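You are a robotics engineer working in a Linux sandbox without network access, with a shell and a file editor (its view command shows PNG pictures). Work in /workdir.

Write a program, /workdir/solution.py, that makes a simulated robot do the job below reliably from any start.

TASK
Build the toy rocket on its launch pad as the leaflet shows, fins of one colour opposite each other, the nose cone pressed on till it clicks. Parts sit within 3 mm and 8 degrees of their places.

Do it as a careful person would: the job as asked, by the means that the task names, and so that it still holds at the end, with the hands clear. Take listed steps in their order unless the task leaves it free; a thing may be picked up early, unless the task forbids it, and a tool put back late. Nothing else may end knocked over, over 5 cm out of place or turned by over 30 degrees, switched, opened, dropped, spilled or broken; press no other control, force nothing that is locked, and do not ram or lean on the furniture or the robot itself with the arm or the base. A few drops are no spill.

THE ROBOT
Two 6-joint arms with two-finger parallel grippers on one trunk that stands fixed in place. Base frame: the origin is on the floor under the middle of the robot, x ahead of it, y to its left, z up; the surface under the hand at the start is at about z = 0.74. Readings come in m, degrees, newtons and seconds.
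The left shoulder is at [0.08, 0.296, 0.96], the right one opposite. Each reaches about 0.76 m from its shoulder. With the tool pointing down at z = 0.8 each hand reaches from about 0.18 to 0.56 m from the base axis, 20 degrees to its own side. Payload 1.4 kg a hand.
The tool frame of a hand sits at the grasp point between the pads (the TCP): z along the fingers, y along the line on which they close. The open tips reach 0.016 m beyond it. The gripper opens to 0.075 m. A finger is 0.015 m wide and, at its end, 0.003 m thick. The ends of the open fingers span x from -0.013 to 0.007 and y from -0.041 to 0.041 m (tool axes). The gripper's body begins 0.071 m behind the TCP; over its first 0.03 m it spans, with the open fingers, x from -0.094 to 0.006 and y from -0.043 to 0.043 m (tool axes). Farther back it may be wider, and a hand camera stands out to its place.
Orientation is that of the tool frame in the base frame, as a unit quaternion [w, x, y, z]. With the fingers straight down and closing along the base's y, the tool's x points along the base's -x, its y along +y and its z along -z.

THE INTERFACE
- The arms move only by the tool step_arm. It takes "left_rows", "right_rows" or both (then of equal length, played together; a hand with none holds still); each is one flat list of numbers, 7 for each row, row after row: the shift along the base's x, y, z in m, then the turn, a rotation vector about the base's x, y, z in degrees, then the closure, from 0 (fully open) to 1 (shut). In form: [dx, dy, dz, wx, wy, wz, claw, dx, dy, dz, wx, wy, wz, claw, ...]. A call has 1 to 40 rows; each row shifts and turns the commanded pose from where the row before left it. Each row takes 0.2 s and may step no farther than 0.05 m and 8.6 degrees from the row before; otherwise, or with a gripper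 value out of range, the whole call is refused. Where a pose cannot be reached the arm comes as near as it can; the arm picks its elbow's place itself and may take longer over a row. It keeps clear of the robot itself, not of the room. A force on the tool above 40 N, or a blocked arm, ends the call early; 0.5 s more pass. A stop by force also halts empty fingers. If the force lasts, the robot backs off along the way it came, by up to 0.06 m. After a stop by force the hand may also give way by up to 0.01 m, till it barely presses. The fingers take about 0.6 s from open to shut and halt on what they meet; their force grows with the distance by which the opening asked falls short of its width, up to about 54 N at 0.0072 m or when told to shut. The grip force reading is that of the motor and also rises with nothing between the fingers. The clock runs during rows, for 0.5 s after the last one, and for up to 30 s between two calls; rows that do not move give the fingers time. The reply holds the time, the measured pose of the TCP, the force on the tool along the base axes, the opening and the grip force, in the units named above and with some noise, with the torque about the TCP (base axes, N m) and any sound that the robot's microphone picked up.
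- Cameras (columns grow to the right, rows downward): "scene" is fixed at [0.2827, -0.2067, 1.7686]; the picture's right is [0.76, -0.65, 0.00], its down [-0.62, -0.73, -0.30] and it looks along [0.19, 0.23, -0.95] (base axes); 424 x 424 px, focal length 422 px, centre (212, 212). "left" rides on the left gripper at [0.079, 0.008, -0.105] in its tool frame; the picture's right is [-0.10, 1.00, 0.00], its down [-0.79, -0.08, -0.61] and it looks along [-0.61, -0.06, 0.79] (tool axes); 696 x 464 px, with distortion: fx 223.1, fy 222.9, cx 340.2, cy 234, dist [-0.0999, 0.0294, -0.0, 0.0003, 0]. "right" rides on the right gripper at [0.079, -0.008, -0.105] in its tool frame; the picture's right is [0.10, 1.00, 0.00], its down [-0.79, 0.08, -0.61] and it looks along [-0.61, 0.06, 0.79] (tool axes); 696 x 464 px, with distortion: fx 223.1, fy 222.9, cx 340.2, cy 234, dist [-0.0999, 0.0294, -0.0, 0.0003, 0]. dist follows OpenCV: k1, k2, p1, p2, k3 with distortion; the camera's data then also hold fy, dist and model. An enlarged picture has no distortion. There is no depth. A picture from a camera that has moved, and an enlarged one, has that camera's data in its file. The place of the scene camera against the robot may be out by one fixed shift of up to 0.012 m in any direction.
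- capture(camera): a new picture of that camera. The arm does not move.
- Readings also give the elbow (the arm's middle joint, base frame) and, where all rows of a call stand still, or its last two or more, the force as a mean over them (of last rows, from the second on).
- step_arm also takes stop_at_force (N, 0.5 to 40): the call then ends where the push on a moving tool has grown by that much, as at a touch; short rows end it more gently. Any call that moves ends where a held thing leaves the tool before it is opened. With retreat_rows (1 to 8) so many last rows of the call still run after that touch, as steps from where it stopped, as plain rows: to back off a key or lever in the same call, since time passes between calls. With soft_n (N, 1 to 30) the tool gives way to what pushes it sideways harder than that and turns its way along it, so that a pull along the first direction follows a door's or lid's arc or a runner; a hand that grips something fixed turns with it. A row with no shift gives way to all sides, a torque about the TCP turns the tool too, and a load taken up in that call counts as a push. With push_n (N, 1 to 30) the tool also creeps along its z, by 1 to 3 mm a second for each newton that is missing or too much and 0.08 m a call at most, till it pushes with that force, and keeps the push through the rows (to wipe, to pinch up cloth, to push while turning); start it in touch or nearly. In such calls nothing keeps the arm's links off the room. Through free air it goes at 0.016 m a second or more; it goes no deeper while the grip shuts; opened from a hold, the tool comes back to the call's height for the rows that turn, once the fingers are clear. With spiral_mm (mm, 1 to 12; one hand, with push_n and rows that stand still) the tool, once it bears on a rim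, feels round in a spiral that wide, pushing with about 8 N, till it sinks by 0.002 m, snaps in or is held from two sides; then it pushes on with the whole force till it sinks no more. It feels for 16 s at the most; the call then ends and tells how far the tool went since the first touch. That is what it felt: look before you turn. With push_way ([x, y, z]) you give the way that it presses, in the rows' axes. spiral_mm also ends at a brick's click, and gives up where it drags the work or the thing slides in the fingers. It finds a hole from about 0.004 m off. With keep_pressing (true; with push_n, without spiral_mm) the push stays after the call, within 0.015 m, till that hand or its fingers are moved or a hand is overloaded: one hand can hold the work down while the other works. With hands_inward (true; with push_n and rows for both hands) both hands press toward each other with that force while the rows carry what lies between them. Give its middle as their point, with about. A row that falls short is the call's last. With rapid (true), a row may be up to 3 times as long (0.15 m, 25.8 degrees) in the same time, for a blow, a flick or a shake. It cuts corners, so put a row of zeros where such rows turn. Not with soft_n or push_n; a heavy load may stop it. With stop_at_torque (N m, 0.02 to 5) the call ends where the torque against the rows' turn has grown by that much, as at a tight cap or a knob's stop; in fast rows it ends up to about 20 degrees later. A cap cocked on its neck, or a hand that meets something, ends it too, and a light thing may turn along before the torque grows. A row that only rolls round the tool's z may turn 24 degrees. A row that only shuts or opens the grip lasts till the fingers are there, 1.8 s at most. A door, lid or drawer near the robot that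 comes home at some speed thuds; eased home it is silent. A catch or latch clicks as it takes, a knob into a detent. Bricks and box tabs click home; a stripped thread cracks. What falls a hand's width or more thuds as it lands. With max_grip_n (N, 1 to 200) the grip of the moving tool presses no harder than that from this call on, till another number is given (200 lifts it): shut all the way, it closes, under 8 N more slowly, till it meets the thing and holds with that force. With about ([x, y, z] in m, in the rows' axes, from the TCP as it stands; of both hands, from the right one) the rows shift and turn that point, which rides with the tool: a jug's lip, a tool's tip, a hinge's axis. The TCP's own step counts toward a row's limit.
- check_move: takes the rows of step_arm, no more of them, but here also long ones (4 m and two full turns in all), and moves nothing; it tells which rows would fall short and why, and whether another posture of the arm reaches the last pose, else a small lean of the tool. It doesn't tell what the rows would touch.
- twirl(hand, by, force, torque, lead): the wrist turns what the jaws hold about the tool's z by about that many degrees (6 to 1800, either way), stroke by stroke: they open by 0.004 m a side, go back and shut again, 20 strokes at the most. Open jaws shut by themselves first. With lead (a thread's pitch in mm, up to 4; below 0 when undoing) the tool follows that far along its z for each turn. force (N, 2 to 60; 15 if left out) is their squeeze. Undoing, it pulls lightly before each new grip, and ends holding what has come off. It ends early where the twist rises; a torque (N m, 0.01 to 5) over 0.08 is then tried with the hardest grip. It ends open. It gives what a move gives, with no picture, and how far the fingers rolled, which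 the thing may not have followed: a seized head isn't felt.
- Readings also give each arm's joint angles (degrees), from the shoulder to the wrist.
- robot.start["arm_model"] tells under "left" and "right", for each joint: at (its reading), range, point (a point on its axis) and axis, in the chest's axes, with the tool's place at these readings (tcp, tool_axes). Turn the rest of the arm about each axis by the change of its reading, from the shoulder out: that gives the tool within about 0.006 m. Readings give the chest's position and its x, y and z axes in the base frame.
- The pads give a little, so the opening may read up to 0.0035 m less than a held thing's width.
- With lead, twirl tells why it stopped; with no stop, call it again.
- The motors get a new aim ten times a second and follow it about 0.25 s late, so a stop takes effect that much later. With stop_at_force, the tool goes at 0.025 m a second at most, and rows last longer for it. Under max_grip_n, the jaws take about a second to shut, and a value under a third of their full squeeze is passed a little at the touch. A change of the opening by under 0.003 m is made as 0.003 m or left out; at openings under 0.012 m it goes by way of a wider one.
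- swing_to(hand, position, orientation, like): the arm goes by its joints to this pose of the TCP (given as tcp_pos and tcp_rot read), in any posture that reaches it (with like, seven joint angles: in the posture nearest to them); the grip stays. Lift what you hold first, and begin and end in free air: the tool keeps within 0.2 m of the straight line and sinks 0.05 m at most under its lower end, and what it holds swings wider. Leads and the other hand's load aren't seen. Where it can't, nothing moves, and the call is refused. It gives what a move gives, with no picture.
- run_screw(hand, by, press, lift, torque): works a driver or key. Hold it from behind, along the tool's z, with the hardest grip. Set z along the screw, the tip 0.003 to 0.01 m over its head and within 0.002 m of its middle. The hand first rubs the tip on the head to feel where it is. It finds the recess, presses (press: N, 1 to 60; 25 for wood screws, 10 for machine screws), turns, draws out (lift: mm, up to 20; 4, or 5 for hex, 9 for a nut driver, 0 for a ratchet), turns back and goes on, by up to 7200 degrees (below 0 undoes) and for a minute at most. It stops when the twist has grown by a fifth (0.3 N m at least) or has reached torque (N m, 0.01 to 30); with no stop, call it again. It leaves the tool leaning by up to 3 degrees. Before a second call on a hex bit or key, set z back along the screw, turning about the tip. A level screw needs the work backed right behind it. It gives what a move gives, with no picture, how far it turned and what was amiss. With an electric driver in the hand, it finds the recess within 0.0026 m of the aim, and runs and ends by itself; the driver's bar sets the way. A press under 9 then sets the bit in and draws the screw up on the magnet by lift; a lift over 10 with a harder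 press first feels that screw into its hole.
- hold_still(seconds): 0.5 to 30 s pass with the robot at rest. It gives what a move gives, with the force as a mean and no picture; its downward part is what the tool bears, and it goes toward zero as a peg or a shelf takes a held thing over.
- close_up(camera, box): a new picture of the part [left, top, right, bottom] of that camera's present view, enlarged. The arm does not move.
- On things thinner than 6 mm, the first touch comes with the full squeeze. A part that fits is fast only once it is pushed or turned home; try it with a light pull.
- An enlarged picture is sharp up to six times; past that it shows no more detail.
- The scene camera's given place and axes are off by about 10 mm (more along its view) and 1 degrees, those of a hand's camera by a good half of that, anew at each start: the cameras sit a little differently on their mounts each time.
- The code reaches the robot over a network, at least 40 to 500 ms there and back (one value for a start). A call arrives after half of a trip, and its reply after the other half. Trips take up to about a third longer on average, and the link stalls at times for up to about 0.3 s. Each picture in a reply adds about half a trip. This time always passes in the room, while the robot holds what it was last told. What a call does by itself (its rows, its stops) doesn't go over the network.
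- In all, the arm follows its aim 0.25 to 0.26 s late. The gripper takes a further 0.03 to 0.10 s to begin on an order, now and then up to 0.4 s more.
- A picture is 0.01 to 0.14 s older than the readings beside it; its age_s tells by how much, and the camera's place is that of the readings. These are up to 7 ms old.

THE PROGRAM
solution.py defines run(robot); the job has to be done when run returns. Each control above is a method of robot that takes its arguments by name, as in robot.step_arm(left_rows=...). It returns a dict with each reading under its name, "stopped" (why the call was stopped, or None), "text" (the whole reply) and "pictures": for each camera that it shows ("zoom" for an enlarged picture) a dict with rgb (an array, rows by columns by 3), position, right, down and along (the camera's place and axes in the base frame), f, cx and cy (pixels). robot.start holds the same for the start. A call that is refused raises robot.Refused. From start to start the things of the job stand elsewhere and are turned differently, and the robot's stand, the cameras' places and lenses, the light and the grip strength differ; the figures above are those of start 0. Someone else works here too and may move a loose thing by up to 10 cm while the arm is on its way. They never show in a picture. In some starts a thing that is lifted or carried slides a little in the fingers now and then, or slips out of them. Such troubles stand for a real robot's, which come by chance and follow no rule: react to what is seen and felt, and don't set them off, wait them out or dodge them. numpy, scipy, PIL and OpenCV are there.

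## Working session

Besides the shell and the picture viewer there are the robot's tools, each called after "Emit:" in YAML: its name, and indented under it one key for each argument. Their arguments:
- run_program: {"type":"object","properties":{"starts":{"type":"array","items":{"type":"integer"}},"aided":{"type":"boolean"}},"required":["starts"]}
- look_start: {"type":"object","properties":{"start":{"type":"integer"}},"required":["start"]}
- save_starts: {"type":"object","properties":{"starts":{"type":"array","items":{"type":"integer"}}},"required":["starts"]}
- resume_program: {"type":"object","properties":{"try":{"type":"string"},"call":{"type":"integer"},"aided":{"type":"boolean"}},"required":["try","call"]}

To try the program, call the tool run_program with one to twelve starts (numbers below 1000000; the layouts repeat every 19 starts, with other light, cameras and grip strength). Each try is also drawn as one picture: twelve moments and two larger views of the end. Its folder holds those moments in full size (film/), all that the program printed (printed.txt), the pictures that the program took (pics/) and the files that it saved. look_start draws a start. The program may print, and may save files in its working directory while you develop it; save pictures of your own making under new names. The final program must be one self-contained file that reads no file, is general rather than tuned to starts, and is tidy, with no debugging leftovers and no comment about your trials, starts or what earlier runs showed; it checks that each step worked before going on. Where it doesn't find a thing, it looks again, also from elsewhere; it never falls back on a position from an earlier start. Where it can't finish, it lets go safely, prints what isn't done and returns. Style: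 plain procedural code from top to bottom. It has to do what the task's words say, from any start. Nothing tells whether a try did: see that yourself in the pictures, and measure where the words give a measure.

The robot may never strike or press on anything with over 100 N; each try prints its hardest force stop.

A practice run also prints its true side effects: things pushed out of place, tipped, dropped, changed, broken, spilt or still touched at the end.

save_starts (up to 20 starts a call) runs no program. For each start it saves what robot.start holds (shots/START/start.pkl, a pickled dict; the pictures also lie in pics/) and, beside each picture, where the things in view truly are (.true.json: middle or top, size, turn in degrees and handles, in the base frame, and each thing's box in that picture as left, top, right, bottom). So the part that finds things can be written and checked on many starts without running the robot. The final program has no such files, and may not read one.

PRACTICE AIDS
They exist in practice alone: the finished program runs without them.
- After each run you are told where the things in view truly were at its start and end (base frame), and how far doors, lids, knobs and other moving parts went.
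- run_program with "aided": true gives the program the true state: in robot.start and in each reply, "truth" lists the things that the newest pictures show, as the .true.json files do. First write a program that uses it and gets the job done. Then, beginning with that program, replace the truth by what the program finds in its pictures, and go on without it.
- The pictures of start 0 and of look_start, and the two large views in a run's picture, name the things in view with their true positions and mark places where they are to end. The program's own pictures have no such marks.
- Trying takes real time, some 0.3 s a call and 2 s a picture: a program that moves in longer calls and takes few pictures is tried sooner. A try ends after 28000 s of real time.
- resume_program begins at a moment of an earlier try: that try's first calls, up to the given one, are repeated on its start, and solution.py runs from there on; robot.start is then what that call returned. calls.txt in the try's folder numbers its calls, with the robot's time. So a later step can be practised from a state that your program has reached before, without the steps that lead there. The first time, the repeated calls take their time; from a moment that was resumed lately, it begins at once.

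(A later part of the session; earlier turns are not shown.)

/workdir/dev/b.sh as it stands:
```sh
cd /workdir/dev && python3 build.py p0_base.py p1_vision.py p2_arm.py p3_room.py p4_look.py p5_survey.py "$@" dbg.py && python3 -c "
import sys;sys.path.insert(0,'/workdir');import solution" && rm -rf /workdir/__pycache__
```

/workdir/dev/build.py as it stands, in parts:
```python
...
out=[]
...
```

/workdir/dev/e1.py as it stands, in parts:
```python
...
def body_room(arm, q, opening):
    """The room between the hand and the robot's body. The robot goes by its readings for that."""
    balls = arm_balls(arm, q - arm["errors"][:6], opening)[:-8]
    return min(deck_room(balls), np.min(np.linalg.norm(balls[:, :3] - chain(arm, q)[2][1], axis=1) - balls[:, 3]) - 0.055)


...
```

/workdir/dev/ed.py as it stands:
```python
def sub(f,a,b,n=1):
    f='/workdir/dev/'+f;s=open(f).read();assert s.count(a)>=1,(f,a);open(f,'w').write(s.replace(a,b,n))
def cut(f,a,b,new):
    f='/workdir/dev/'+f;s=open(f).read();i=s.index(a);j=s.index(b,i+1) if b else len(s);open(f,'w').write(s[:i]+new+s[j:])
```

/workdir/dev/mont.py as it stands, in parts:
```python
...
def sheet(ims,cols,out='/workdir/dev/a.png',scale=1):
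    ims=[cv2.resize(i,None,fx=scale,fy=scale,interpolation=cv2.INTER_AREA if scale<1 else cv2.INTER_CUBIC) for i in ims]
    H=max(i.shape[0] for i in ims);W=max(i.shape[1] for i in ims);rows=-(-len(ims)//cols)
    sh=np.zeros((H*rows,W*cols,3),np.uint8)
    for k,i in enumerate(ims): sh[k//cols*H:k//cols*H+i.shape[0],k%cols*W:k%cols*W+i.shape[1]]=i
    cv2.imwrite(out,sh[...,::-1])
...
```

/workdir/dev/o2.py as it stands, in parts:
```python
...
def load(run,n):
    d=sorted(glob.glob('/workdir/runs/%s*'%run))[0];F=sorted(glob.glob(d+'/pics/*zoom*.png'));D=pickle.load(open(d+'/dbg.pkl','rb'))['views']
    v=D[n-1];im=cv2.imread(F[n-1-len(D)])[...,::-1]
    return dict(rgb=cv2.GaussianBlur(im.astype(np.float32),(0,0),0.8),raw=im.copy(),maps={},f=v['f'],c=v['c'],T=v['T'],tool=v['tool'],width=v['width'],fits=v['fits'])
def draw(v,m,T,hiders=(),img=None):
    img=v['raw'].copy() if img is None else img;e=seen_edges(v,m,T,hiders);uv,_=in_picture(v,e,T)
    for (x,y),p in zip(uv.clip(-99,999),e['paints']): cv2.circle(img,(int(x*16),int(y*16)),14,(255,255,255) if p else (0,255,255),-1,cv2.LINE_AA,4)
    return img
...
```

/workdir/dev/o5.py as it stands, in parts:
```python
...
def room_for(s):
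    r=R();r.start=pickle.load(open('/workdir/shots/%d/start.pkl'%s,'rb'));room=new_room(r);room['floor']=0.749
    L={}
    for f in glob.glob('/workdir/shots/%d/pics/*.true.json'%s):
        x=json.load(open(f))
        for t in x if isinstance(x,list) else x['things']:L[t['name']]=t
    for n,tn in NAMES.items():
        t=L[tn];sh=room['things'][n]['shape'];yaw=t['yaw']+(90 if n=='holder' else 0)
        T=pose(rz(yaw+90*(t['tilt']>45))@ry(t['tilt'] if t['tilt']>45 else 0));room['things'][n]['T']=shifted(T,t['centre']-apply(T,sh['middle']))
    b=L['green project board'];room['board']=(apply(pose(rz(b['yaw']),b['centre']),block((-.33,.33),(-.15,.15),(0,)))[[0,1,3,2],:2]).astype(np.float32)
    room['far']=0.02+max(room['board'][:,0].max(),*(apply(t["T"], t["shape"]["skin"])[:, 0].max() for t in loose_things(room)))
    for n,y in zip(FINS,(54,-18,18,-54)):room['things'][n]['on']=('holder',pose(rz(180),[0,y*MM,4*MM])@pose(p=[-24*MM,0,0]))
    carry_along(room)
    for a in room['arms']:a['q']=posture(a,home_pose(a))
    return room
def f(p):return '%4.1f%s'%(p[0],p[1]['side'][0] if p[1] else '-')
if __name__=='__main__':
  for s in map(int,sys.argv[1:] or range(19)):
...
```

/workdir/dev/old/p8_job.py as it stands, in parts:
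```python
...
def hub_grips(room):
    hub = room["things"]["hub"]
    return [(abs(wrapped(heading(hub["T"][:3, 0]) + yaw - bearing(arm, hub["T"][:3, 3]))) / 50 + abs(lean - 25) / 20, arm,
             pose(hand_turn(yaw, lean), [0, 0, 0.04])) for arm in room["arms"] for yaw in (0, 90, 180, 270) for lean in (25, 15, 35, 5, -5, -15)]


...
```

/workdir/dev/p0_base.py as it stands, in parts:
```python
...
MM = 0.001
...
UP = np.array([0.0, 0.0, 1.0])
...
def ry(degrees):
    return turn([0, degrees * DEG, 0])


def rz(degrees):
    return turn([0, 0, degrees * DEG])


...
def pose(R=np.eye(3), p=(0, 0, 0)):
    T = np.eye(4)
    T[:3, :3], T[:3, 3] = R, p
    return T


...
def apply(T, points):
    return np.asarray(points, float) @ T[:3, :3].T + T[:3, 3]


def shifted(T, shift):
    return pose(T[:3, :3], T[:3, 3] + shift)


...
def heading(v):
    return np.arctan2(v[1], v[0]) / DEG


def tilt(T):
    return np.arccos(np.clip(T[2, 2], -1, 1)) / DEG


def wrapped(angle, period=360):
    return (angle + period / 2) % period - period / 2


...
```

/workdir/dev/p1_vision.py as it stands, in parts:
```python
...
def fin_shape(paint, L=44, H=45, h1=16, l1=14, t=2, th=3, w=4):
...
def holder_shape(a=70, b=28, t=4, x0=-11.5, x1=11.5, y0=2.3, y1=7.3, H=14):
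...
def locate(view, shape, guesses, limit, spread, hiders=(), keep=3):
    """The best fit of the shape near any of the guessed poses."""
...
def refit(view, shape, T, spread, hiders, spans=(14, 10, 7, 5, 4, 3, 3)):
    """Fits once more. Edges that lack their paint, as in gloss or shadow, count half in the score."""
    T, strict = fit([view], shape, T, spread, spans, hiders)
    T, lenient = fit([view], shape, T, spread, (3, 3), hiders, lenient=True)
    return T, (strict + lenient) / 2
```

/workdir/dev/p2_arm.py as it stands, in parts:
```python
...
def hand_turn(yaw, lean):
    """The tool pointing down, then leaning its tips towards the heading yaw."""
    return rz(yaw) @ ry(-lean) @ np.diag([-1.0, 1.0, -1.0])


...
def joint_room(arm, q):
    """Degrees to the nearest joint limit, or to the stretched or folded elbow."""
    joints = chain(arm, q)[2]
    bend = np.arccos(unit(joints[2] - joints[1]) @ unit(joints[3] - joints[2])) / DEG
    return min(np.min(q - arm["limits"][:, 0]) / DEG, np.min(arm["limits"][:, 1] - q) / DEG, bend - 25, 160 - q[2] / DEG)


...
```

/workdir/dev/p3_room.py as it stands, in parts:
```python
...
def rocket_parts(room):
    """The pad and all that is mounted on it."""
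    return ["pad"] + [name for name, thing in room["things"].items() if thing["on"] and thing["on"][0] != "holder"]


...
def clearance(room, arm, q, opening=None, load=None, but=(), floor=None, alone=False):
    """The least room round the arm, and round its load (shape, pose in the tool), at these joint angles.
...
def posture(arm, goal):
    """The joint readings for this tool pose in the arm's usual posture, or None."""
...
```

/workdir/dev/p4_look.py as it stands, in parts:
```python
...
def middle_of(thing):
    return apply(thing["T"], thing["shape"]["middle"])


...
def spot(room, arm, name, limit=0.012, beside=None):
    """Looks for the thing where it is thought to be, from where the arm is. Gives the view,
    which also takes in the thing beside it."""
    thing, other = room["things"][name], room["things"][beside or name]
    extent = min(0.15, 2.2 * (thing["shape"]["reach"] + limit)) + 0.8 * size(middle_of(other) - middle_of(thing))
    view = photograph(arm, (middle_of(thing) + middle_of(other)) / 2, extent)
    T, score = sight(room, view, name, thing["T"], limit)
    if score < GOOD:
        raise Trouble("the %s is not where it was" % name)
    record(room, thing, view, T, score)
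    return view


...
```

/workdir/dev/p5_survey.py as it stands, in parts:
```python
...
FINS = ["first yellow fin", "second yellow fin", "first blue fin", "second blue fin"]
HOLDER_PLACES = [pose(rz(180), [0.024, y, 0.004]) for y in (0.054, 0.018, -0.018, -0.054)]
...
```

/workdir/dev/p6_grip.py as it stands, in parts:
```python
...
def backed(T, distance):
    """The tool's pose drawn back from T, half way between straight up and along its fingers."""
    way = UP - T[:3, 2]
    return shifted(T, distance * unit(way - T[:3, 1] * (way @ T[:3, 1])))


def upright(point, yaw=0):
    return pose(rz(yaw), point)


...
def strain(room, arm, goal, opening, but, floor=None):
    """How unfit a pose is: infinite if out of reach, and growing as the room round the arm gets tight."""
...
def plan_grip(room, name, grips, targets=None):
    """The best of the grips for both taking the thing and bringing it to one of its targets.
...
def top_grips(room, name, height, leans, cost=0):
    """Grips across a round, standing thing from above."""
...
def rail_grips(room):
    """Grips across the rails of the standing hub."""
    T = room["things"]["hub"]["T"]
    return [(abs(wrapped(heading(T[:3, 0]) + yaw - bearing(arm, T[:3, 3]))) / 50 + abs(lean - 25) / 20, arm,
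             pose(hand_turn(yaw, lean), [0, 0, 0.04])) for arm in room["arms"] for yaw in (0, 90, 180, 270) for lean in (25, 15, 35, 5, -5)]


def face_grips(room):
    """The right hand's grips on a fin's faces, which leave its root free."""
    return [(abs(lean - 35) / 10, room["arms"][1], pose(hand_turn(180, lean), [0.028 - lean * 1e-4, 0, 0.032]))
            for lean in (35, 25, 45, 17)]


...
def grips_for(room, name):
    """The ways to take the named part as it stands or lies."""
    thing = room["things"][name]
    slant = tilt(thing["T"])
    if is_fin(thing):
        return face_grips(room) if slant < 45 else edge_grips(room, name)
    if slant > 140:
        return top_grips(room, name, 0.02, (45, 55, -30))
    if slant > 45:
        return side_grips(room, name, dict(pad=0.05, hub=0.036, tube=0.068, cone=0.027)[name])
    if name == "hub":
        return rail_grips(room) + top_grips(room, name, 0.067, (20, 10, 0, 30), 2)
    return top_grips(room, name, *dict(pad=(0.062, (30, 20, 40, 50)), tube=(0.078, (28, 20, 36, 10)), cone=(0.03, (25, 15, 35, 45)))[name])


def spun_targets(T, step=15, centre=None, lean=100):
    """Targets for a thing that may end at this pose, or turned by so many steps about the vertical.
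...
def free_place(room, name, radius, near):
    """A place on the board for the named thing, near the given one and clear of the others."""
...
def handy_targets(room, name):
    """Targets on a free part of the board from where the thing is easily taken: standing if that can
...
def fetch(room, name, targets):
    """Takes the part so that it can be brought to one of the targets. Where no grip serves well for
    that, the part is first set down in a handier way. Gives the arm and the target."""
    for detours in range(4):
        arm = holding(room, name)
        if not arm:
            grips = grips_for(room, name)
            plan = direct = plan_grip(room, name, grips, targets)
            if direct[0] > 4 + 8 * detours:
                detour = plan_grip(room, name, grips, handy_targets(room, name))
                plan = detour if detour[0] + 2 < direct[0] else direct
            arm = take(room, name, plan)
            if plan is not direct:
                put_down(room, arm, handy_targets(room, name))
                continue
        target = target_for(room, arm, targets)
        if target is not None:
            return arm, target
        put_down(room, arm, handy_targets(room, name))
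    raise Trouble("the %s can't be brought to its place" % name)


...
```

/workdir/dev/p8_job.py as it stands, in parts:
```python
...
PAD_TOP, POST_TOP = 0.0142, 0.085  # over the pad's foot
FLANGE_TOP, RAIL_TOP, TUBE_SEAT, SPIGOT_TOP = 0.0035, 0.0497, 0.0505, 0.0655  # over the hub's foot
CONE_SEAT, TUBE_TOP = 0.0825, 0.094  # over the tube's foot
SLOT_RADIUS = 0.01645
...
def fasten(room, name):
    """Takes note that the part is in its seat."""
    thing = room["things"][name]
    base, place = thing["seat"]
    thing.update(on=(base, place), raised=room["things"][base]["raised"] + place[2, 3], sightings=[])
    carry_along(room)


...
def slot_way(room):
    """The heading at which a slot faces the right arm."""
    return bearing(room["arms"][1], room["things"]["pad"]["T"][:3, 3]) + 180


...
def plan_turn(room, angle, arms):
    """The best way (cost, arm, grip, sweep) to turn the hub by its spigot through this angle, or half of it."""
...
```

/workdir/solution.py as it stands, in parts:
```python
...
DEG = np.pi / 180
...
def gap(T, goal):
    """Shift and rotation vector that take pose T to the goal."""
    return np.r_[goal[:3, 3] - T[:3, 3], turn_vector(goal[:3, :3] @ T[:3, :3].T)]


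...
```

```bash
cd /workdir/dev && sh b.sh p6_grip.py p7_fit.py p8_job.py && python3 - <<'E'
s=open('/workdir/dev/o5.py').read()
s=s.replace("yaw=t['yaw']+(90 if n=='holder' else 0)","yaw=(wrapped(t['yaw']+90,180) if n=='holder' else t['yaw'])")
s=s.replace("""    for n,y in zip(FINS,(54,-18,18,-54)):room['things'][n]['on']=('holder',pose(rz(180),[0,y*MM,4*MM])@pose(p=[-24*MM,0,0]))\n""","")
s=s[:s.index("if __name__")]+'''def fix(room,n,base,place):
    room['things'][n]['seat']=(base,place);fasten(room,n)
def P(room,n,t=None):return plan_grip(room,n,grips_for(room,n),t)
if __name__=='__main__':
  for s in map(int,sys.argv[1:] or range(19)):
    room=room_for(s);th=room['things'];out=[];right=room['arms'][1];t0=time.time()
    site=free_place(room,'pad',0.056,(0.39,0.04));out.append('%2d site %s'%(s,site[:2].round(2)))
    out.append('pad'+f(P(room,'pad',spun_targets(upright(site)))))
    th['pad']['T']=upright(site)
    p=P(room,'hub',spun_targets(upright(site+POST_TOP*UP,slot_way(room)),90,lean=40));out.append('hub'+f(p)+('S' if p[1] and p[2][2,3]>0.05 else ''))
    fix(room,'hub','pad',upright(PAD_TOP*UP,slot_way(room)))
    out.append('turn'+f(plan_turn(room,179,room['arms']))+f(plan_turn(room,90,room['arms'])))
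    mouth=th['hub']['T']@upright(RAIL_TOP*UP)@pose(p=[0.01645,0,0]);o='fins'
    for k,n in enumerate(FINS):
        p=P(room,n);o+=f(p);fix(room,n,'hub',upright(FLANGE_TOP*UP,90*k)@pose(p=[SLOT_RADIUS,0,0]))
        if p[1] and k==0:w=max(strain(room,right,mouth@pose(ry(a),[x,0,z])@p[2],0.022,rocket_parts(room)) for a,x,z in((-4,.008,.018),(0,0,-.046)))
    out.append(o+' ins %.1f'%w)
    if tilt(th['tube']['T'])>45:
        out.append('STAND'+f(P(room,'tube',handy_targets(room,'tube'))));th['tube']['T']=upright(free_place(room,'tube',0.04,(0.37,0.2)))
    out.append('tube'+f(P(room,'tube',spun_targets(upright(apply(th['hub']['T'],SPIGOT_TOP*UP)),10,lean=40))))
    fix(room,'tube','hub',upright(TUBE_SEAT*UP));c=middle_of(th['cone']);o='cone %s'%c[:2].round(2);T0=th['cone']['T']
    for yaw in range(0,360,60):
        T=pose(rz(yaw)@ry(103));th['cone']['T']=shifted(T,c-apply(T,th['cone']['shape']['middle']))
        p=P(room,'cone',spun_targets(upright(apply(th['tube']['T'],(TUBE_TOP-0.005)*UP))));o+=f(p)
        if p[0]>4:o+='(%s)'%f(P(room,'cone',handy_targets(room,'cone'))).strip()
    out.append(o);fix(room,'cone','tube',upright(CONE_SEAT*UP))
    out.append('press'+f(P(room,'cone')))
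    print(' '.join(out),'%.0fs'%(time.time()-t0),flush=True)
'''
open('/workdir/dev/o5.py','w').write(s)
E
(timeout 550 python3 o5.py 0 1 2 3 4 5 6 7 8 9 > o5a.txt 2>&1 &) ; timeout 550 python3 o5.py 10 11 12 13 14 15 16 17 18 > o5b.txt 2>&1; cat o5a.txt o5b.txt
```

```text
 0 site [0.44 0.04] pad 0.1l hub 0.9r turn 3.0l 2.0l fins 3.2r 3.2r 3.2r 2.9r ins 0.0 tube 0.1l cone [0.33 0.31] 2.6l 2.2l 2.2l 6.3l(7.9l) 2.3l 2.2l press 1.0l 15s
 1 site [0.44 0.07] pad 0.2l hub 0.8r turn 3.0l 2.0l fins 3.2r 3.2r 3.2r 2.9r ins 0.0 tube 0.1l cone [0.46 0.2 ] 6.1l(0.7l) 2.4l 3.9l 3.9l 8.6l(1.9l)55.0l(1.8l) press 0.9l 23s
 2 site [ 0.44 -0.02] pad 0.1r hub 1.0r turn 2.4r 1.0r fins 3.2r 3.2r 3.2r 3.1r ins 0.0 tube 0.0r cone [0.49 0.23] inf-(0.7l) 3.6l 3.9l 3.9l 2.2l 4.3l(0.7l) press 0.9r 16s
 3 site [0.44 0.08] pad 0.0r hub 0.6r turn 3.0l 2.0l fins 3.2r 3.2r 3.2r 2.9r ins 0.0 tube 0.0l cone [0.33 0.29] 2.4l 2.1l 2.4l10.8l(7.9l) 2.1l 3.5l press 0.9l 18s
 4 site [0.43 0.02] pad 0.0l hub 0.3r turn 3.1l 1.2r fins 3.2r 3.2r 3.2r 3.0r ins 0.0 tube 0.0l cone [0.48 0.16]67.5l(1.4l) 6.8l(5.1l) 4.0l 4.0l 9.1l(0.7l)21.9r(1.8l) press 0.9r 28s
 5 site [0.4  0.05] pad 0.1l hub 0.9l turn 3.0l 1.1r fins 3.2r 3.2r 3.2r 2.9r ins 0.0 tube 0.0l cone [0.42 0.3 ] 5.4l(0.7l) 2.8l 2.5l 4.3l(7.9l) 2.5l 2.8l press 0.9r 21s
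 6 site [0.39 0.07] pad 0.1l hub 0.7r turn 3.0l 2.0l fins 3.2r 3.2r 3.2r 2.9r ins 0.0 tube 0.0l cone [0.44 0.27] 6.2l(0.7l) 3.2l 3.9l 3.9l 3.8l 3.8l press 0.9r 20s
 7 site [0.39 0.04] pad 0.2r hub 0.4r turn 2.5r 1.0r fins 3.4r 4.3r 4.3r 4.0r ins 0.0 tube 0.0l cone [0.28 0.22] 2.6l 2.6l 7.3l(4.2r)44.6r(7.9l) 4.3r(1.4l) 5.5l(0.7l) press 0.9r 29s
 8 site [0.39 0.07] pad 0.1l hub 1.0r turn 3.0l 2.0l fins 3.2r 3.2r 3.2r 2.9r ins 0.3 STAND 3.0l tube 0.1l cone [ 0.28 -0.03] 7.3r(2.5l)10.0r(3.9r) 6.4l(3.3r)14.8l(10.2l) 7.7r(3.4l) 3.8r press 0.9r 38s
 9 site [0.39 0.06] pad 0.1l hub 0.8l turn 3.0l 1.1r fins 3.2r 3.2r 3.2r 2.9r ins 0.0 STAND 3.7l tube 0.0l cone [0.38 0.23] 4.0l(0.7l) 2.8l 3.9l 4.3l(7.9l) 4.3l(0.7l) 4.5l(0.7l) press 0.9r 27s
10 site [0.39 0.04] pad 0.1l hub 2.3l turn 2.5r 1.0r fins 3.7r 3.9r 4.1r 4.0r ins 0.0 tube 0.1l cone [0.25 0.28] 2.6l 2.6l 8.0l(2.6r) inf-(8.4l) 7.8r(5.1l) 2.6l press 0.9r 26s
11 site [0.39 0.04] pad 0.2l hub 3.2rS turn 2.5r 1.0r fins 3.2r 3.2r 4.1r 4.0r ins 0.0 tube 0.0l cone [0.45 0.18]72.0l(1.6l) 9.4l(5.4l) 4.0l 4.0l10.7l(0.9l)11.7r(2.5l) press 0.9r 30s
12 site [0.37 0.11] pad 0.1l hub 0.6r turn 3.0l 2.0l fins 3.2r 3.2r 3.2r 2.9r ins 0.0 tube 0.0l cone [0.54 0.31] inf-(1.7l) 8.5l(1.3l) 3.8l 3.8l 3.8l 8.8l(1.2l) press 1.0l 22s
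13 site [0.39 0.04] pad 0.1r hub 0.2r turn 2.5r 1.0r fins 3.2r 3.2r 4.1r 4.0r ins 0.0 tube 0.0l cone [0.58 0.04] inf-(6.7l)33.0l(5.7r) 8.1l(13.4l) 7.2l(12.8l) 7.9r(5.3l) inf-(6.2l) press 0.9r 36s
14 site [ 0.37 -0.1 ] pad 0.0r hub 0.6l turn 2.0r 1.0r fins 3.2r 3.2r 3.2r 2.9r ins 0.0 tube 0.0l cone [0.31 0.12] 2.9l 2.3l 4.4l(1.6r) 7.6l(7.9l) 2.3l 3.0l press 0.9r 25s
15 site [0.38 0.04] pad 0.0l hub 0.5l turn 2.2r 1.0r fins17.5r 7.3r 7.0r 6.8r ins 0.0 tube 0.5r cone [0.38 0.25]56.4l(0.7l) 7.1l(0.7l) 3.9l 4.5l(8.4l) 3.0l 7.6l(0.7l) press 0.9r 29s
16 site [0.39 0.04] pad 0.1l hub30.1r turn 2.5r 1.0r fins 5.7r 6.0r 6.8r17.6r ins 0.0 tube 0.6l cone [0.41 0.21]54.8l(0.7l) 6.6l(0.7l) 4.0l 4.0l(7.9l) 5.5l(0.7l) 6.6l(0.7l) press 0.9r 30s
17 site [0.39 0.06] pad 0.1r hub 0.4l turn 3.0l 1.1r fins 3.2r 3.2r 3.2r 2.9r ins 0.0 tube 0.0l cone [0.39 0.24] 4.1l(0.7l) 2.8l 3.9l 4.3l(7.9l) 4.3l(0.7l) 3.9l press 0.9r 25s
18 site [0.39 0.04] pad 0.0r hub 0.6r turn 2.5r 1.0r fins 3.2r 3.2r 3.3r 3.9r ins 0.0 tube 0.1l cone [0.32 0.3 ] 2.7l 2.6l 2.9l 8.0l(7.9l) 2.8l 2.6l press 0.9r 16s
```

```bash
cd /workdir/dev && python3 - <<'E'
from ed import *
sub('p6_grip.py','top_grips(room, name, 0.067, (20, 10, 0, 30), 2)','top_grips(room, name, 0.067, (20, 5, -10, -22), 2)')
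sub('p6_grip.py','for yaw in (0, 90, 180, 270) for lean in (25, 15, 35, 5, -5)]','for yaw in (0, 90, 180, 270) for lean in (25, 15, 35, 5, -5, -15)]')
sub('p6_grip.py','for lean in (35, 25, 45, 17)]','for lean in (35, 25, 45, 17, 10)]')
sub('p6_grip.py','if direct[0] > 4 + 8 * detours:','if direct[0] > 6 + 8 * detours:')
E
sh b.sh p6_grip.py p7_fit.py p8_job.py && cat > o6.py <<'E'
from o5 import *
for s in (15,16):
    room=room_for(s);th=room['things'];arm=room['arms'][1]
    th['pad']['T']=upright([0.39,0.04,0.749])
    p=P(room,'hub',spun_targets(upright(th['pad']['T'][:3,3]+POST_TOP*UP,slot_way(room)),90,lean=40));print(s,f(p),(th['hub']['T']@p[2]).round(3))
    for n in (FINS[0],FINS[3]):
        print(n,th[n]['T'][:3,3],heading(th[n]['T'][:3,0]))
        for c,a,g in face_grips(room):
            o=[]
            for back in (0,0.025,0.06):
                T=backed(th[n]['T']@g,back);q=posture(arm,T)
                o.append('none' if q is None else 'jr %.0f body %.0f cl %.0f'%(joint_room(arm,q),body_room(arm,q,0.022)*1e3,1e3*clearance(room,arm,q,0.022,None,[n],alone=True)))
            print('  ',c,o)
E
python3 o6.py
```

```text
15  0.5l [[-0.188  0.978  0.088  0.255]
 [ 0.887  0.208 -0.413 -0.043]
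 [-0.423  0.    -0.906  0.789]
 [ 0.     0.     0.     1.   ]]
first yellow fin [ 0.326 -0.132  0.753] -178.00000000000003
   0.0 ['none', 'none', 'none']
   1.0 ['jr 19 body 4 cl 4', 'none', 'none']
   1.0 ['none', 'none', 'none']
   1.8 ['jr 26 body 13 cl 5', 'jr 27 body 9 cl 9', 'jr 30 body 4 cl 4']
   2.5 ['jr 32 body 22 cl 5', 'jr 34 body 20 cl 15', 'jr 37 body 17 cl 17']
second blue fin [ 0.33  -0.24   0.753] -178.00000000000003
   0.0 ['none', 'none', 'none']
   1.0 ['jr 7 body 7 cl 5', 'jr 9 body 2 cl 2', 'none']
   1.0 ['none', 'none', 'none']
   1.8 ['jr 15 body 16 cl 5', 'jr 17 body 13 cl 13', 'jr 20 body 8 cl 8']
   2.5 ['jr 22 body 26 cl 5', 'jr 24 body 24 cl 16', 'jr 27 body 21 cl 21']
16  9.3l [[-0.86   0.373 -0.348  0.219]
 [ 0.346  0.928  0.14   0.002]
 [ 0.375  0.    -0.927  0.816]
 [ 0.     0.     0.     1.   ]]
first yellow fin [ 0.337 -0.123  0.753] 174.0
   0.0 ['jr 18 body 7 cl 6', 'none', 'none']
   1.0 ['jr 25 body 15 cl 5', 'jr 26 body 9 cl 9', 'jr 28 body 2 cl 2']
   1.0 ['jr 11 body 3 cl 3', 'none', 'none']
   1.8 ['jr 31 body 24 cl 5', 'jr 32 body 20 cl 16', 'jr 35 body 15 cl 15']
   2.5 ['jr 36 body 33 cl 5', 'jr 38 body 31 cl 15', 'jr 41 body 28 cl 28']
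second blue fin [ 0.325 -0.23   0.753] 174.0
   0.0 ['none', 'none', 'none']
   1.0 ['jr 8 body 4 cl 4', 'none', 'none']
   1.0 ['none', 'none', 'none']
   1.8 ['jr 15 body 12 cl 5', 'jr 17 body 9 cl 9', 'jr 20 body 4 cl 4']
   2.5 ['jr 22 body 22 cl 5', 'jr 23 body 20 cl 16', 'jr 27 body 17 cl 17']
```

```bash
cd /workdir/dev && python3 - <<'E'
from ed import *
sub('p6_grip.py','''    return [(abs(lean - 35) / 10, room["arms"][1], pose(hand_turn(180, lean), [0.028 - lean * 1e-4, 0, 0.032]))
            for lean in (35, 25, 45, 17, 10)]''','''    return [(abs(lean - 35) / 10, room["arms"][1], pose(hand_turn(180, lean), [x, 0, 0.032]))
            for lean, x in ((35, 0.0245), (25, 0.0265), (45, 0.0235), (17, 0.029), (10, 0.031))]''')
E
cat > o7.py <<'E'
from o2 import *
import time
ims=[]
shape=dict(holder_shape(),cargo=[(fin_shape("yellow or blue"),p) for p in HOLDER_PLACES])
for n in (54,55,61,62,63,69,70,76,77):
    v=load('018_start13',n);T0=[f for f in v['fits'] if f[0]=='tan'][0][3]
    if T0[0,0]<0:T0=T0@pose(rz(180))
    T0=pose(rz(heading(T0[:3,0])),T0[:3,3]);t=time.time()
    T,s=locate(v,shape,[T0],0.02,(0.02,3));T,s=refit(v,shape,T,(0.02,3),())
    print(n,s,gap(T0,T)/[MM,MM,MM,DEG,DEG,DEG],T[:3,3]*1e3,time.time()-t);ims.append(draw(v,shape,T))
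sheet(ims,3,scale=0.9)
E
python3 o7.py
```

```text
54 0.7480023094910199 [-5.69 -0.77 14.41 -0.39  0.33 -0.07] [ 353.14 -200.96  746.39] 0.446061372756958
55 0.8159025674941873 [-4.84  1.61  7.97 -0.11  0.68  0.6 ] [ 353.62 -200.27  746.51] 0.39066100120544434
61 0.6697694801974841 [-1.35  0.18  2.08  0.47  0.02  0.16] [ 353.35 -199.43  746.21] 0.3672008514404297
62 0.807501357344012 [-9.63 -1.63  6.88 -0.3   0.64  0.15] [ 353.57 -199.56  746.88] 0.3609764575958252
63 0.7677733941178748 [-13.06  -1.79   8.85  -0.36   1.87   0.09] [ 352.15 -201.45  745.57] 0.3691527843475342
69 0.6636175599436375 [-2.05  0.11  7.67  0.24 -0.07  0.02] [ 352.51 -199.86  742.85] 0.3789830207824707
70 0.804167809390205 [-7.55 -0.76  1.8  -0.37  1.65  0.43] [ 350.59 -201.39  744.46] 0.3477346897125244
76 0.6480851988814229 [-0.8   0.97  1.25  1.07  0.14  0.38] [ 352.74 -199.08  742.04] 0.40135788917541504
77 0.8083263758199897 [-1.57 -0.04  0.61 -0.37  0.96 -0.06] [ 351.46 -201.47  744.43] 0.3867623805999756
```

View /workdir/dev/a.png

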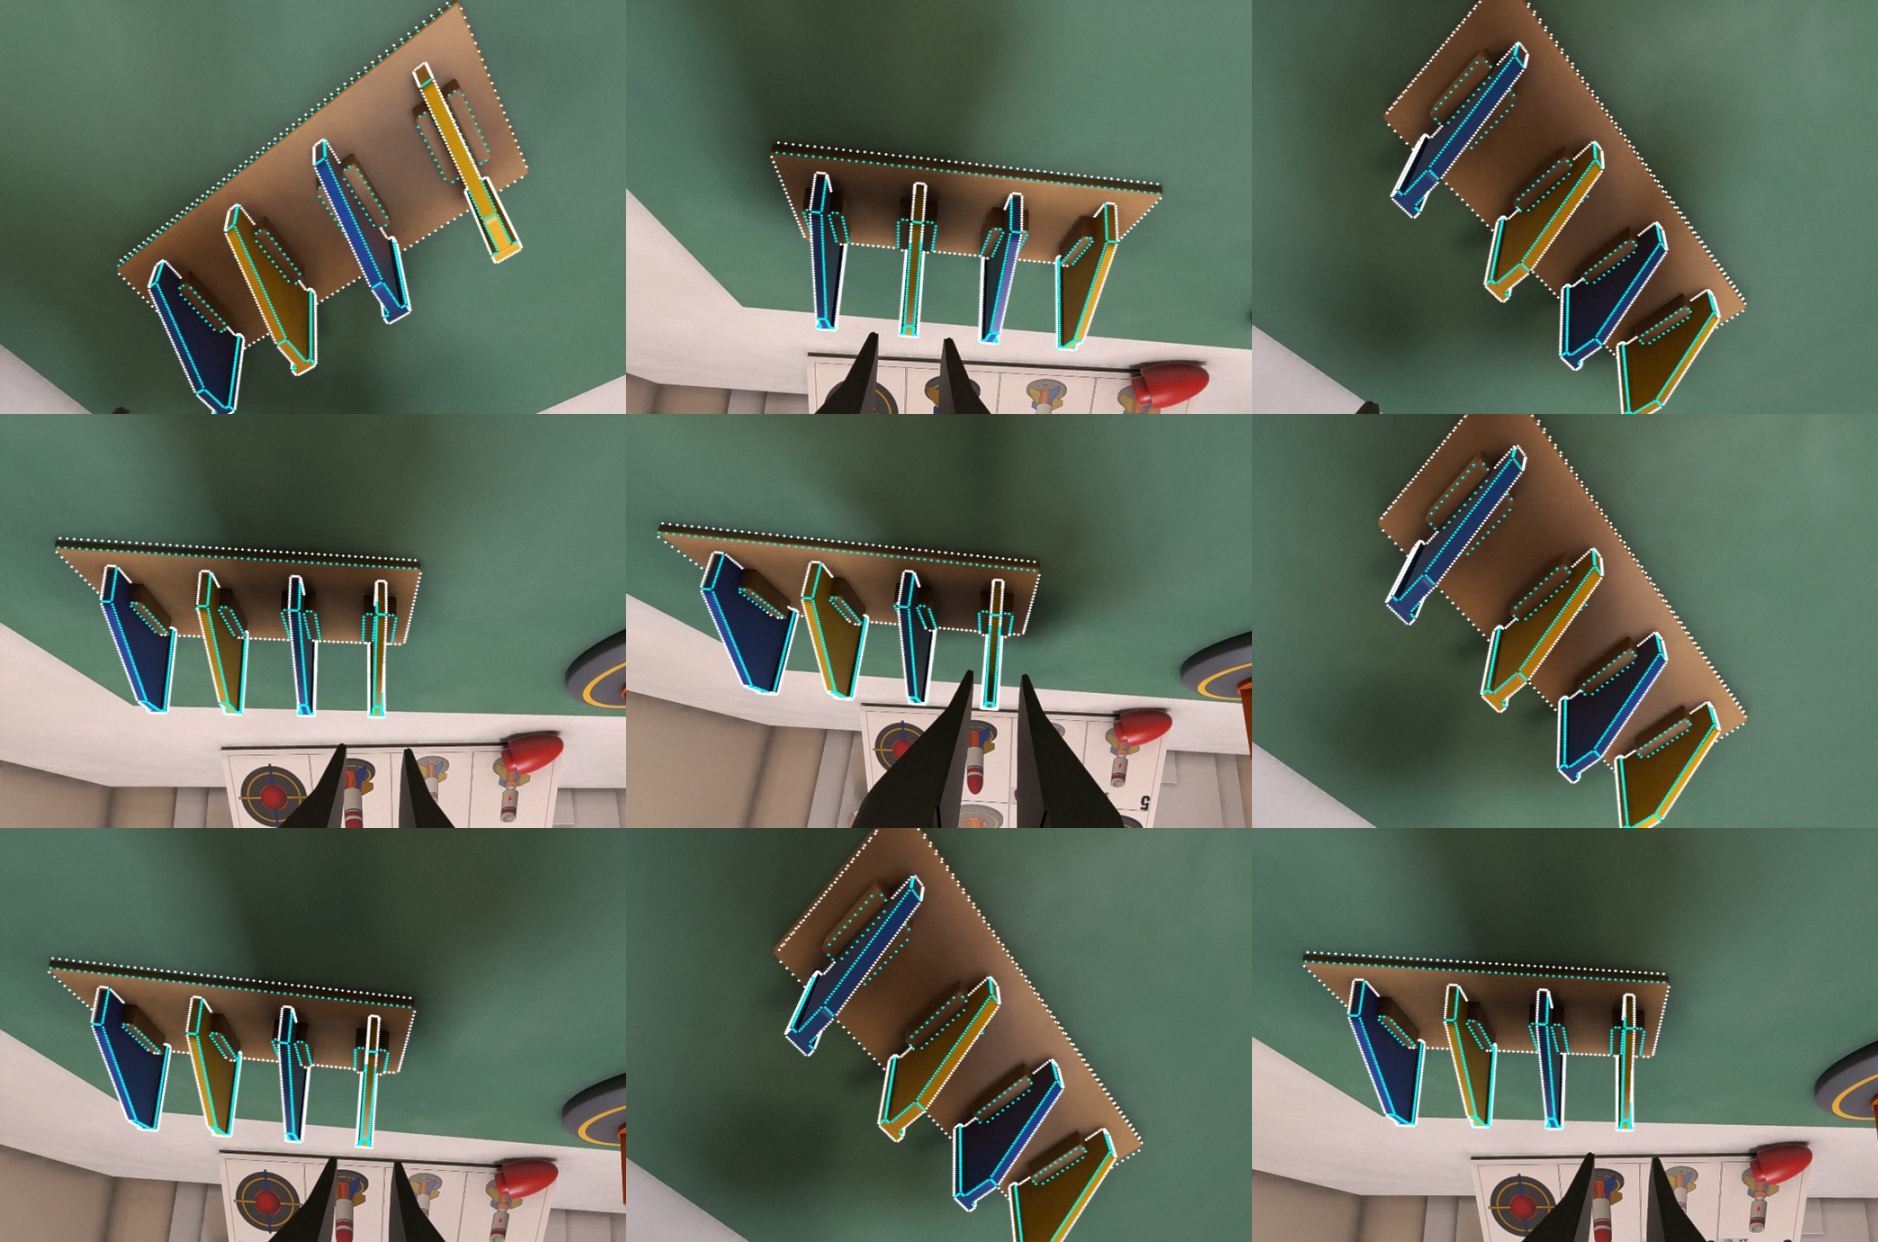

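```bash
cd /workdir/dev && python3 - <<'E'
from ed import *
sub('p4_look.py','extent = min(0.15, 2.2','extent = min(0.165, 2.2')
E
sh b.sh p6_grip.py p7_fit.py p8_job.py && cat > s.sh <<'E'
# usage: s.sh RUNPREFIX : summary of each start
for d in /workdir/runs/$1_start*; do echo "== ${d##*/}: $(grep -c CHECKPOINT $d/out.txt) steps, $(grep END $d/out.txt | cut -c1-40), downs $(grep DOWN $d/out.txt | awk '{printf "%s ", $3=="first"||$3=="second"?"f":substr($3,1,1)}')"; grep "TROUBLE\|Error\|out of reach" $d/out.txt | cut -c1-${W:-125} | head -${N:-9}; done
E
```

```text
(no output)
```

Emit:
run_program:
  starts: [1,9,13,16,15,3]
  aided: true

```text
start 1: the program ran to its end; ended at 837 s after 455 calls; force stops 0; side effects: none; picture: runs/021_start1/film.png
truly, at the start (base frame, m): launch pad middle [0.567, 0.044, 0.791], turned 43.0 degrees; fin hub middle [0.353, 0.014, 0.782], turned -172.0 degrees; yellow rocket fin middle [0.445, -0.087, 0.775], turned -178.0 degrees; blue rocket fin middle [0.447, -0.123, 0.775], turned -178.0 degrees; yellow rocket fin middle [0.448, -0.159, 0.775], turned -178.0 degrees; blue rocket fin middle [0.449, -0.195, 0.775], turned -178.0 degrees; rocket body tube middle [0.435, 0.268, 0.796], turned 91.0 degrees; nose cone middle [0.463, 0.199, 0.769], turned -78.0 degrees; green project board middle [0.428, 0.048, 0.744], turned -88.0 degrees; fin holder middle [0.446, -0.141, 0.756], turned -88.0 degrees
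truly, at the end (base frame, m): launch pad middle [0.452, 0.051, 0.791], turned 29.0 degrees; fin hub middle [0.451, 0.051, 0.796], turned 133.0 degrees; yellow rocket fin middle [0.425, 0.08, 0.789], turned 133.0 degrees; blue rocket fin middle [0.479, 0.077, 0.789], turned 43.0 degrees; yellow rocket fin middle [0.477, 0.023, 0.789], turned -47.0 degrees; blue rocket fin middle [0.423, 0.026, 0.789], turned -137.0 degrees; rocket body tube middle [0.451, 0.051, 0.86], turned 67.0 degrees; nose cone middle [0.451, 0.051, 0.929], turned 114.0 degrees; fin holder middle [0.445, -0.14, 0.756], turned -88.0 degrees; green project board middle [0.428, 0.049, 0.744], turned -88.0 degrees
Trouble: the left arm was stopped in row 9 (left hand): the held thing left the tool; the commanded pose is now the measured one
The rocket is built.

start 9: the program ran to its end; ended at 2298 s after 1211 calls; force stops 0; side effects: rk nose is still touched; picture: runs/021_start9/film.png
truly, at the start (base frame, m): launch pad middle [0.488, 0.15, 0.791], turned 74.0 degrees; fin hub middle [0.273, 0.14, 0.782], turned 32.0 degrees; yellow rocket fin middle [0.359, -0.047, 0.775], turned 180.0 degrees; blue rocket fin middle [0.359, -0.083, 0.775], turned 180.0 degrees; yellow rocket fin middle [0.359, -0.119, 0.775], turned 180.0 degrees; blue rocket fin middle [0.359, -0.155, 0.775], turned 180.0 degrees; rocket body tube middle [0.413, 0.491, 0.761], turned -3.0 degrees; nose cone middle [0.382, 0.233, 0.769], turned -55.0 degrees; fin holder middle [0.357, -0.101, 0.756], turned -90.0 degrees; green project board middle [0.347, 0.089, 0.744], turned -90.0 degrees
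truly, at the end (base frame, m): launch pad middle [0.4, 0.073, 0.791], turned 62.0 degrees; fin hub middle [0.4, 0.073, 0.796], turned 45.0 degrees; yellow rocket fin middle [0.426, 0.046, 0.789], turned -45.0 degrees; blue rocket fin middle [0.427, 0.1, 0.789], turned 45.0 degrees; yellow rocket fin middle [0.266, -0.04, 0.752], turned 48.0 degrees; blue rocket fin middle [0.372, 0.046, 0.789], turned -135.0 degrees; rocket body tube middle [0.399, 0.073, 0.86], turned 133.0 degrees; nose cone middle [0.499, 0.202, 0.981], turned -137.0 degrees; green project board middle [0.348, 0.09, 0.744], turned -90.0 degrees; fin holder middle [0.357, -0.094, 0.756], turned -88.0 degrees; rocket leaflet middle [0.731, 0.107, 0.873], turned -86.0 degrees
Trouble: the hub is not where it was
Trouble: the hub won't turn
Trouble: the second yellow fin won't go onto the hub
Trouble: the second yellow fin won't go onto the hub
Trouble: the cone can't be brought to its place
Trouble: the cone can't be brought to its place
Trouble: the cone can't be brought to its place
Trouble: a place is out of the left arm's reach
Trouble: the left arm was at the end of its reach
Trouble: the left arm was at the end of its reach
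Trouble: the left arm was at the end of its reach
Trouble: the left arm was at the end of its reach
Trouble: the left arm was at the end of its reach
Trouble: the left arm was at the end of its reach
Trouble: the left arm was at the end of its reach
Trouble: the left arm was at the end of its reach
Trouble: the left arm was at the end of its reach
Trouble: the left arm was at the end of its reach
Not done: the nose cone

start 13: the program ran to its end; ended at 693 s after 346 calls; force stops 0; side effects: rk tube is still touched; picture: runs/021_start13/film.png
truly, at the start (base frame, m): launch pad middle [0.488, -0.101, 0.791], turned 65.0 degrees; fin hub middle [0.304, 0.128, 0.782], turned -111.0 degrees; yellow rocket fin middle [0.357, -0.151, 0.775], turned -180.0 degrees; blue rocket fin middle [0.357, -0.187, 0.775], turned -180.0 degrees; yellow rocket fin middle [0.357, -0.223, 0.775], turned -180.0 degrees; blue rocket fin middle [0.357, -0.259, 0.775], turned -180.0 degrees; rocket body tube middle [0.471, 0.209, 0.796], turned -56.0 degrees; nose cone middle [0.581, 0.039, 0.76], turned -139.0 degrees; fin holder middle [0.355, -0.205, 0.756], turned -90.0 degrees; green project board middle [0.345, -0.015, 0.744], turned -90.0 degrees; rocket leaflet middle [0.716, -0.111, 0.873], turned -84.0 degrees
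truly, at the end (base frame, m): launch pad middle [0.392, 0.022, 0.791], turned 87.0 degrees; fin hub middle [0.391, 0.021, 0.796], turned 146.0 degrees; yellow rocket fin middle [0.36, 0.043, 0.789], turned 146.0 degrees; blue rocket fin middle [0.412, 0.053, 0.789], turned 57.0 degrees; yellow rocket fin middle [0.423, 0.0, 0.789], turned -34.0 degrees; blue rocket fin middle [0.37, -0.01, 0.789], turned -123.0 degrees; rocket body tube middle [0.381, 0.192, 0.798], turned -61.0 degrees; nose cone middle [0.581, 0.039, 0.76], turned -139.0 degrees; green project board middle [0.345, -0.015, 0.744], turned -90.0 degrees; fin holder middle [0.355, -0.201, 0.756], turned -90.0 degrees; rocket leaflet middle [0.716, -0.111, 0.873], turned -84.0 degrees
Trouble: the tube doesn't sit in the fingers as it did
Trouble: the tube can't be seen in the fingers
Trouble: the tube can't be seen in the fingers
Trouble: the tube can't be seen in the fingers
Trouble: the tube can't be seen in the fingers
Trouble: the tube can't be seen in the fingers
Trouble: the tube can't be seen in the fingers
Trouble: the tube can't be seen in the fingers
Trouble: the tube can't be seen in the fingers
Trouble: the tube can't be seen in the fingers
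Trouble: the tube can't be seen in the fingers
Trouble: the tube can't be seen in the fingers
Trouble: the tube can't be seen in the fingers
Trouble: the tube can't be seen in the fingers
Not done: the body tube, the nose cone

start 16: the program ran to its end; ended at 1026 s after 501 calls; force stops 0; side effects: none; picture: runs/021_start16/film.png
truly, at the start (base frame, m): launch pad middle [0.424, 0.061, 0.791], turned 98.0 degrees; fin hub middle [0.219, 0.002, 0.782], turned 67.0 degrees; yellow rocket fin middle [0.314, -0.12, 0.775], turned 174.0 degrees; blue rocket fin middle [0.31, -0.156, 0.775], turned 174.0 degrees; yellow rocket fin middle [0.307, -0.192, 0.775], turned 174.0 degrees; blue rocket fin middle [0.303, -0.227, 0.775], turned 174.0 degrees; rocket body tube middle [0.314, 0.267, 0.796], turned 6.0 degrees; nose cone middle [0.414, 0.211, 0.769], turned 61.0 degrees; fin holder middle [0.307, -0.174, 0.756], turned -96.0 degrees; green project board middle [0.315, 0.017, 0.744], turned -96.0 degrees; rocket leaflet middle [0.675, -0.129, 0.873], turned -108.0 degrees
truly, at the end (base frame, m): launch pad middle [0.389, 0.03, 0.791], turned 101.0 degrees; fin hub middle [0.389, 0.03, 0.796], turned -46.0 degrees; yellow rocket fin middle [0.415, 0.003, 0.789], turned -46.0 degrees; blue rocket fin middle [0.416, 0.056, 0.789], turned 44.0 degrees; yellow rocket fin middle [0.363, 0.058, 0.789], turned 133.0 degrees; blue rocket fin middle [0.361, 0.003, 0.789], turned -136.0 degrees; rocket body tube middle [0.388, 0.03, 0.86], turned -22.0 degrees; nose cone middle [0.388, 0.03, 0.929], turned 151.0 degrees; fin holder middle [0.308, -0.17, 0.756], turned -97.0 degrees; green project board middle [0.315, 0.017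, 0.744], turned -96.0 degrees
Trouble: the hub won't go onto the post
Trouble: the cone is not where it was
The rocket is built.

start 15: the program ran to its end; ended at 1205 s after 593 calls; force stops 0; side effects: none; picture: runs/021_start15/film.png
truly, at the start (base frame, m): launch pad middle [0.403, 0.027, 0.791], turned -134.0 degrees; fin hub middle [0.255, -0.043, 0.782], turned -78.0 degrees; yellow rocket fin middle [0.304, -0.133, 0.775], turned -178.0 degrees; blue rocket fin middle [0.305, -0.169, 0.775], turned -178.0 degrees; yellow rocket fin middle [0.306, -0.205, 0.775], turned -178.0 degrees; blue rocket fin middle [0.307, -0.241, 0.775], turned -178.0 degrees; rocket body tube middle [0.27, 0.263, 0.796], turned -142.0 degrees; nose cone middle [0.376, 0.252, 0.769], turned -149.0 degrees; fin holder middle [0.304, -0.187, 0.756], turned -88.0 degrees; green project board middle [0.289, 0.003, 0.744], turned -88.0 degrees; rocket leaflet middle [0.671, -0.03, 0.873], turned -108.0 degrees
truly, at the end (base frame, m): launch pad middle [0.372, 0.041, 0.791], turned -135.0 degrees; fin hub middle [0.371, 0.041, 0.796], turned -135.0 degrees; yellow rocket fin middle [0.344, 0.068, 0.789], turned 135.0 degrees; blue rocket fin middle [0.398, 0.068, 0.789], turned 45.0 degrees; yellow rocket fin middle [0.398, 0.014, 0.789], turned -45.0 degrees; blue rocket fin middle [0.344, 0.015, 0.789], turned -135.0 degrees; rocket body tube middle [0.371, 0.042, 0.86], turned -162.0 degrees; nose cone middle [0.376, 0.252, 0.769], turned -149.0 degrees; fin holder middle [0.305, -0.184, 0.756], turned -89.0 degrees
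Trouble: the hub won't turn
Trouble: the cone is not where it was
Trouble: the cone is not where it was
Trouble: the cone is not where it was
Trouble: the cone is not where it was
Trouble: the cone is not where it was
Trouble: the cone is not where it was
Trouble: the cone is not where it was
Not done: the nose cone

start 3: the program ran to its end; ended at 2750 s after 1700 calls; force stops 0; side effects: rk fin3 is still touched; picture: runs/021_start3/film.png
truly, at the start (base frame, m): launch pad middle [0.498, 0.081, 0.791], turned -169.0 degrees; fin hub middle [0.324, 0.008, 0.782], turned -105.0 degrees; yellow rocket fin middle [0.433, -0.07, 0.775], turned -177.0 degrees; blue rocket fin middle [0.435, -0.106, 0.775], turned -177.0 degrees; yellow rocket fin middle [0.437, -0.142, 0.775], turned -177.0 degrees; blue rocket fin middle [0.439, -0.178, 0.775], turned -177.0 degrees; rocket body tube middle [0.531, 0.229, 0.796], turned -167.0 degrees; nose cone middle [0.326, 0.287, 0.769], turned 157.0 degrees; green project board middle [0.413, 0.065, 0.744], turned -87.0 degrees; fin holder middle [0.434, -0.124, 0.756], turned -87.0 degrees; rocket leaflet middle [0.694, 0.007, 0.873], turned -90.0 degrees
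truly, at the end (base frame, m): launch pad middle [0.448, 0.084, 0.791], turned -174.0 degrees; fin hub middle [0.449, 0.085, 0.796], turned -60.0 degrees; yellow rocket fin middle [0.468, 0.052, 0.789], turned -60.0 degrees; blue rocket fin middle [0.415, 0.066, 0.789], turned -150.0 degrees; yellow rocket fin middle [0.43, 0.118, 0.789], turned 120.0 degrees; blue rocket fin middle [0.408, 0.098, 0.827], turned -136.0 degrees; rocket body tube middle [0.531, 0.229, 0.796], turned -167.0 degrees; nose cone middle [0.326, 0.287, 0.769], turned 157.0 degrees; green project board middle [0.414, 0.066, 0.744], turned -87.0 degrees; fin holder middle [0.434, -0.12, 0.756], turned -87.0 degrees; rocket leaflet middle [0.694, 0.007, 0.873], turned -90.0 degrees
Trouble: the hub won't turn
Trouble: the second blue fin won't go onto the hub
Trouble: the second blue fin won't go onto the hub
Trouble: the second blue fin won't go onto the hub
Trouble: the second blue fin won't go onto the hub
Trouble: the second blue fin won't go onto the hub
Trouble: the second blue fin won't go onto the hub
Trouble: the right arm was at the end of its reach
Trouble: the left arm was at the end of its reach
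Trouble: the left arm was at the end of its reach
Trouble: the left arm was at the end of its reach
Trouble: the left arm was at the end of its reach
Trouble: the left arm was at the end of its reach
Trouble: the left arm was at the end of its reach
Not done: the second blue fin, the body tube, the nose cone
```

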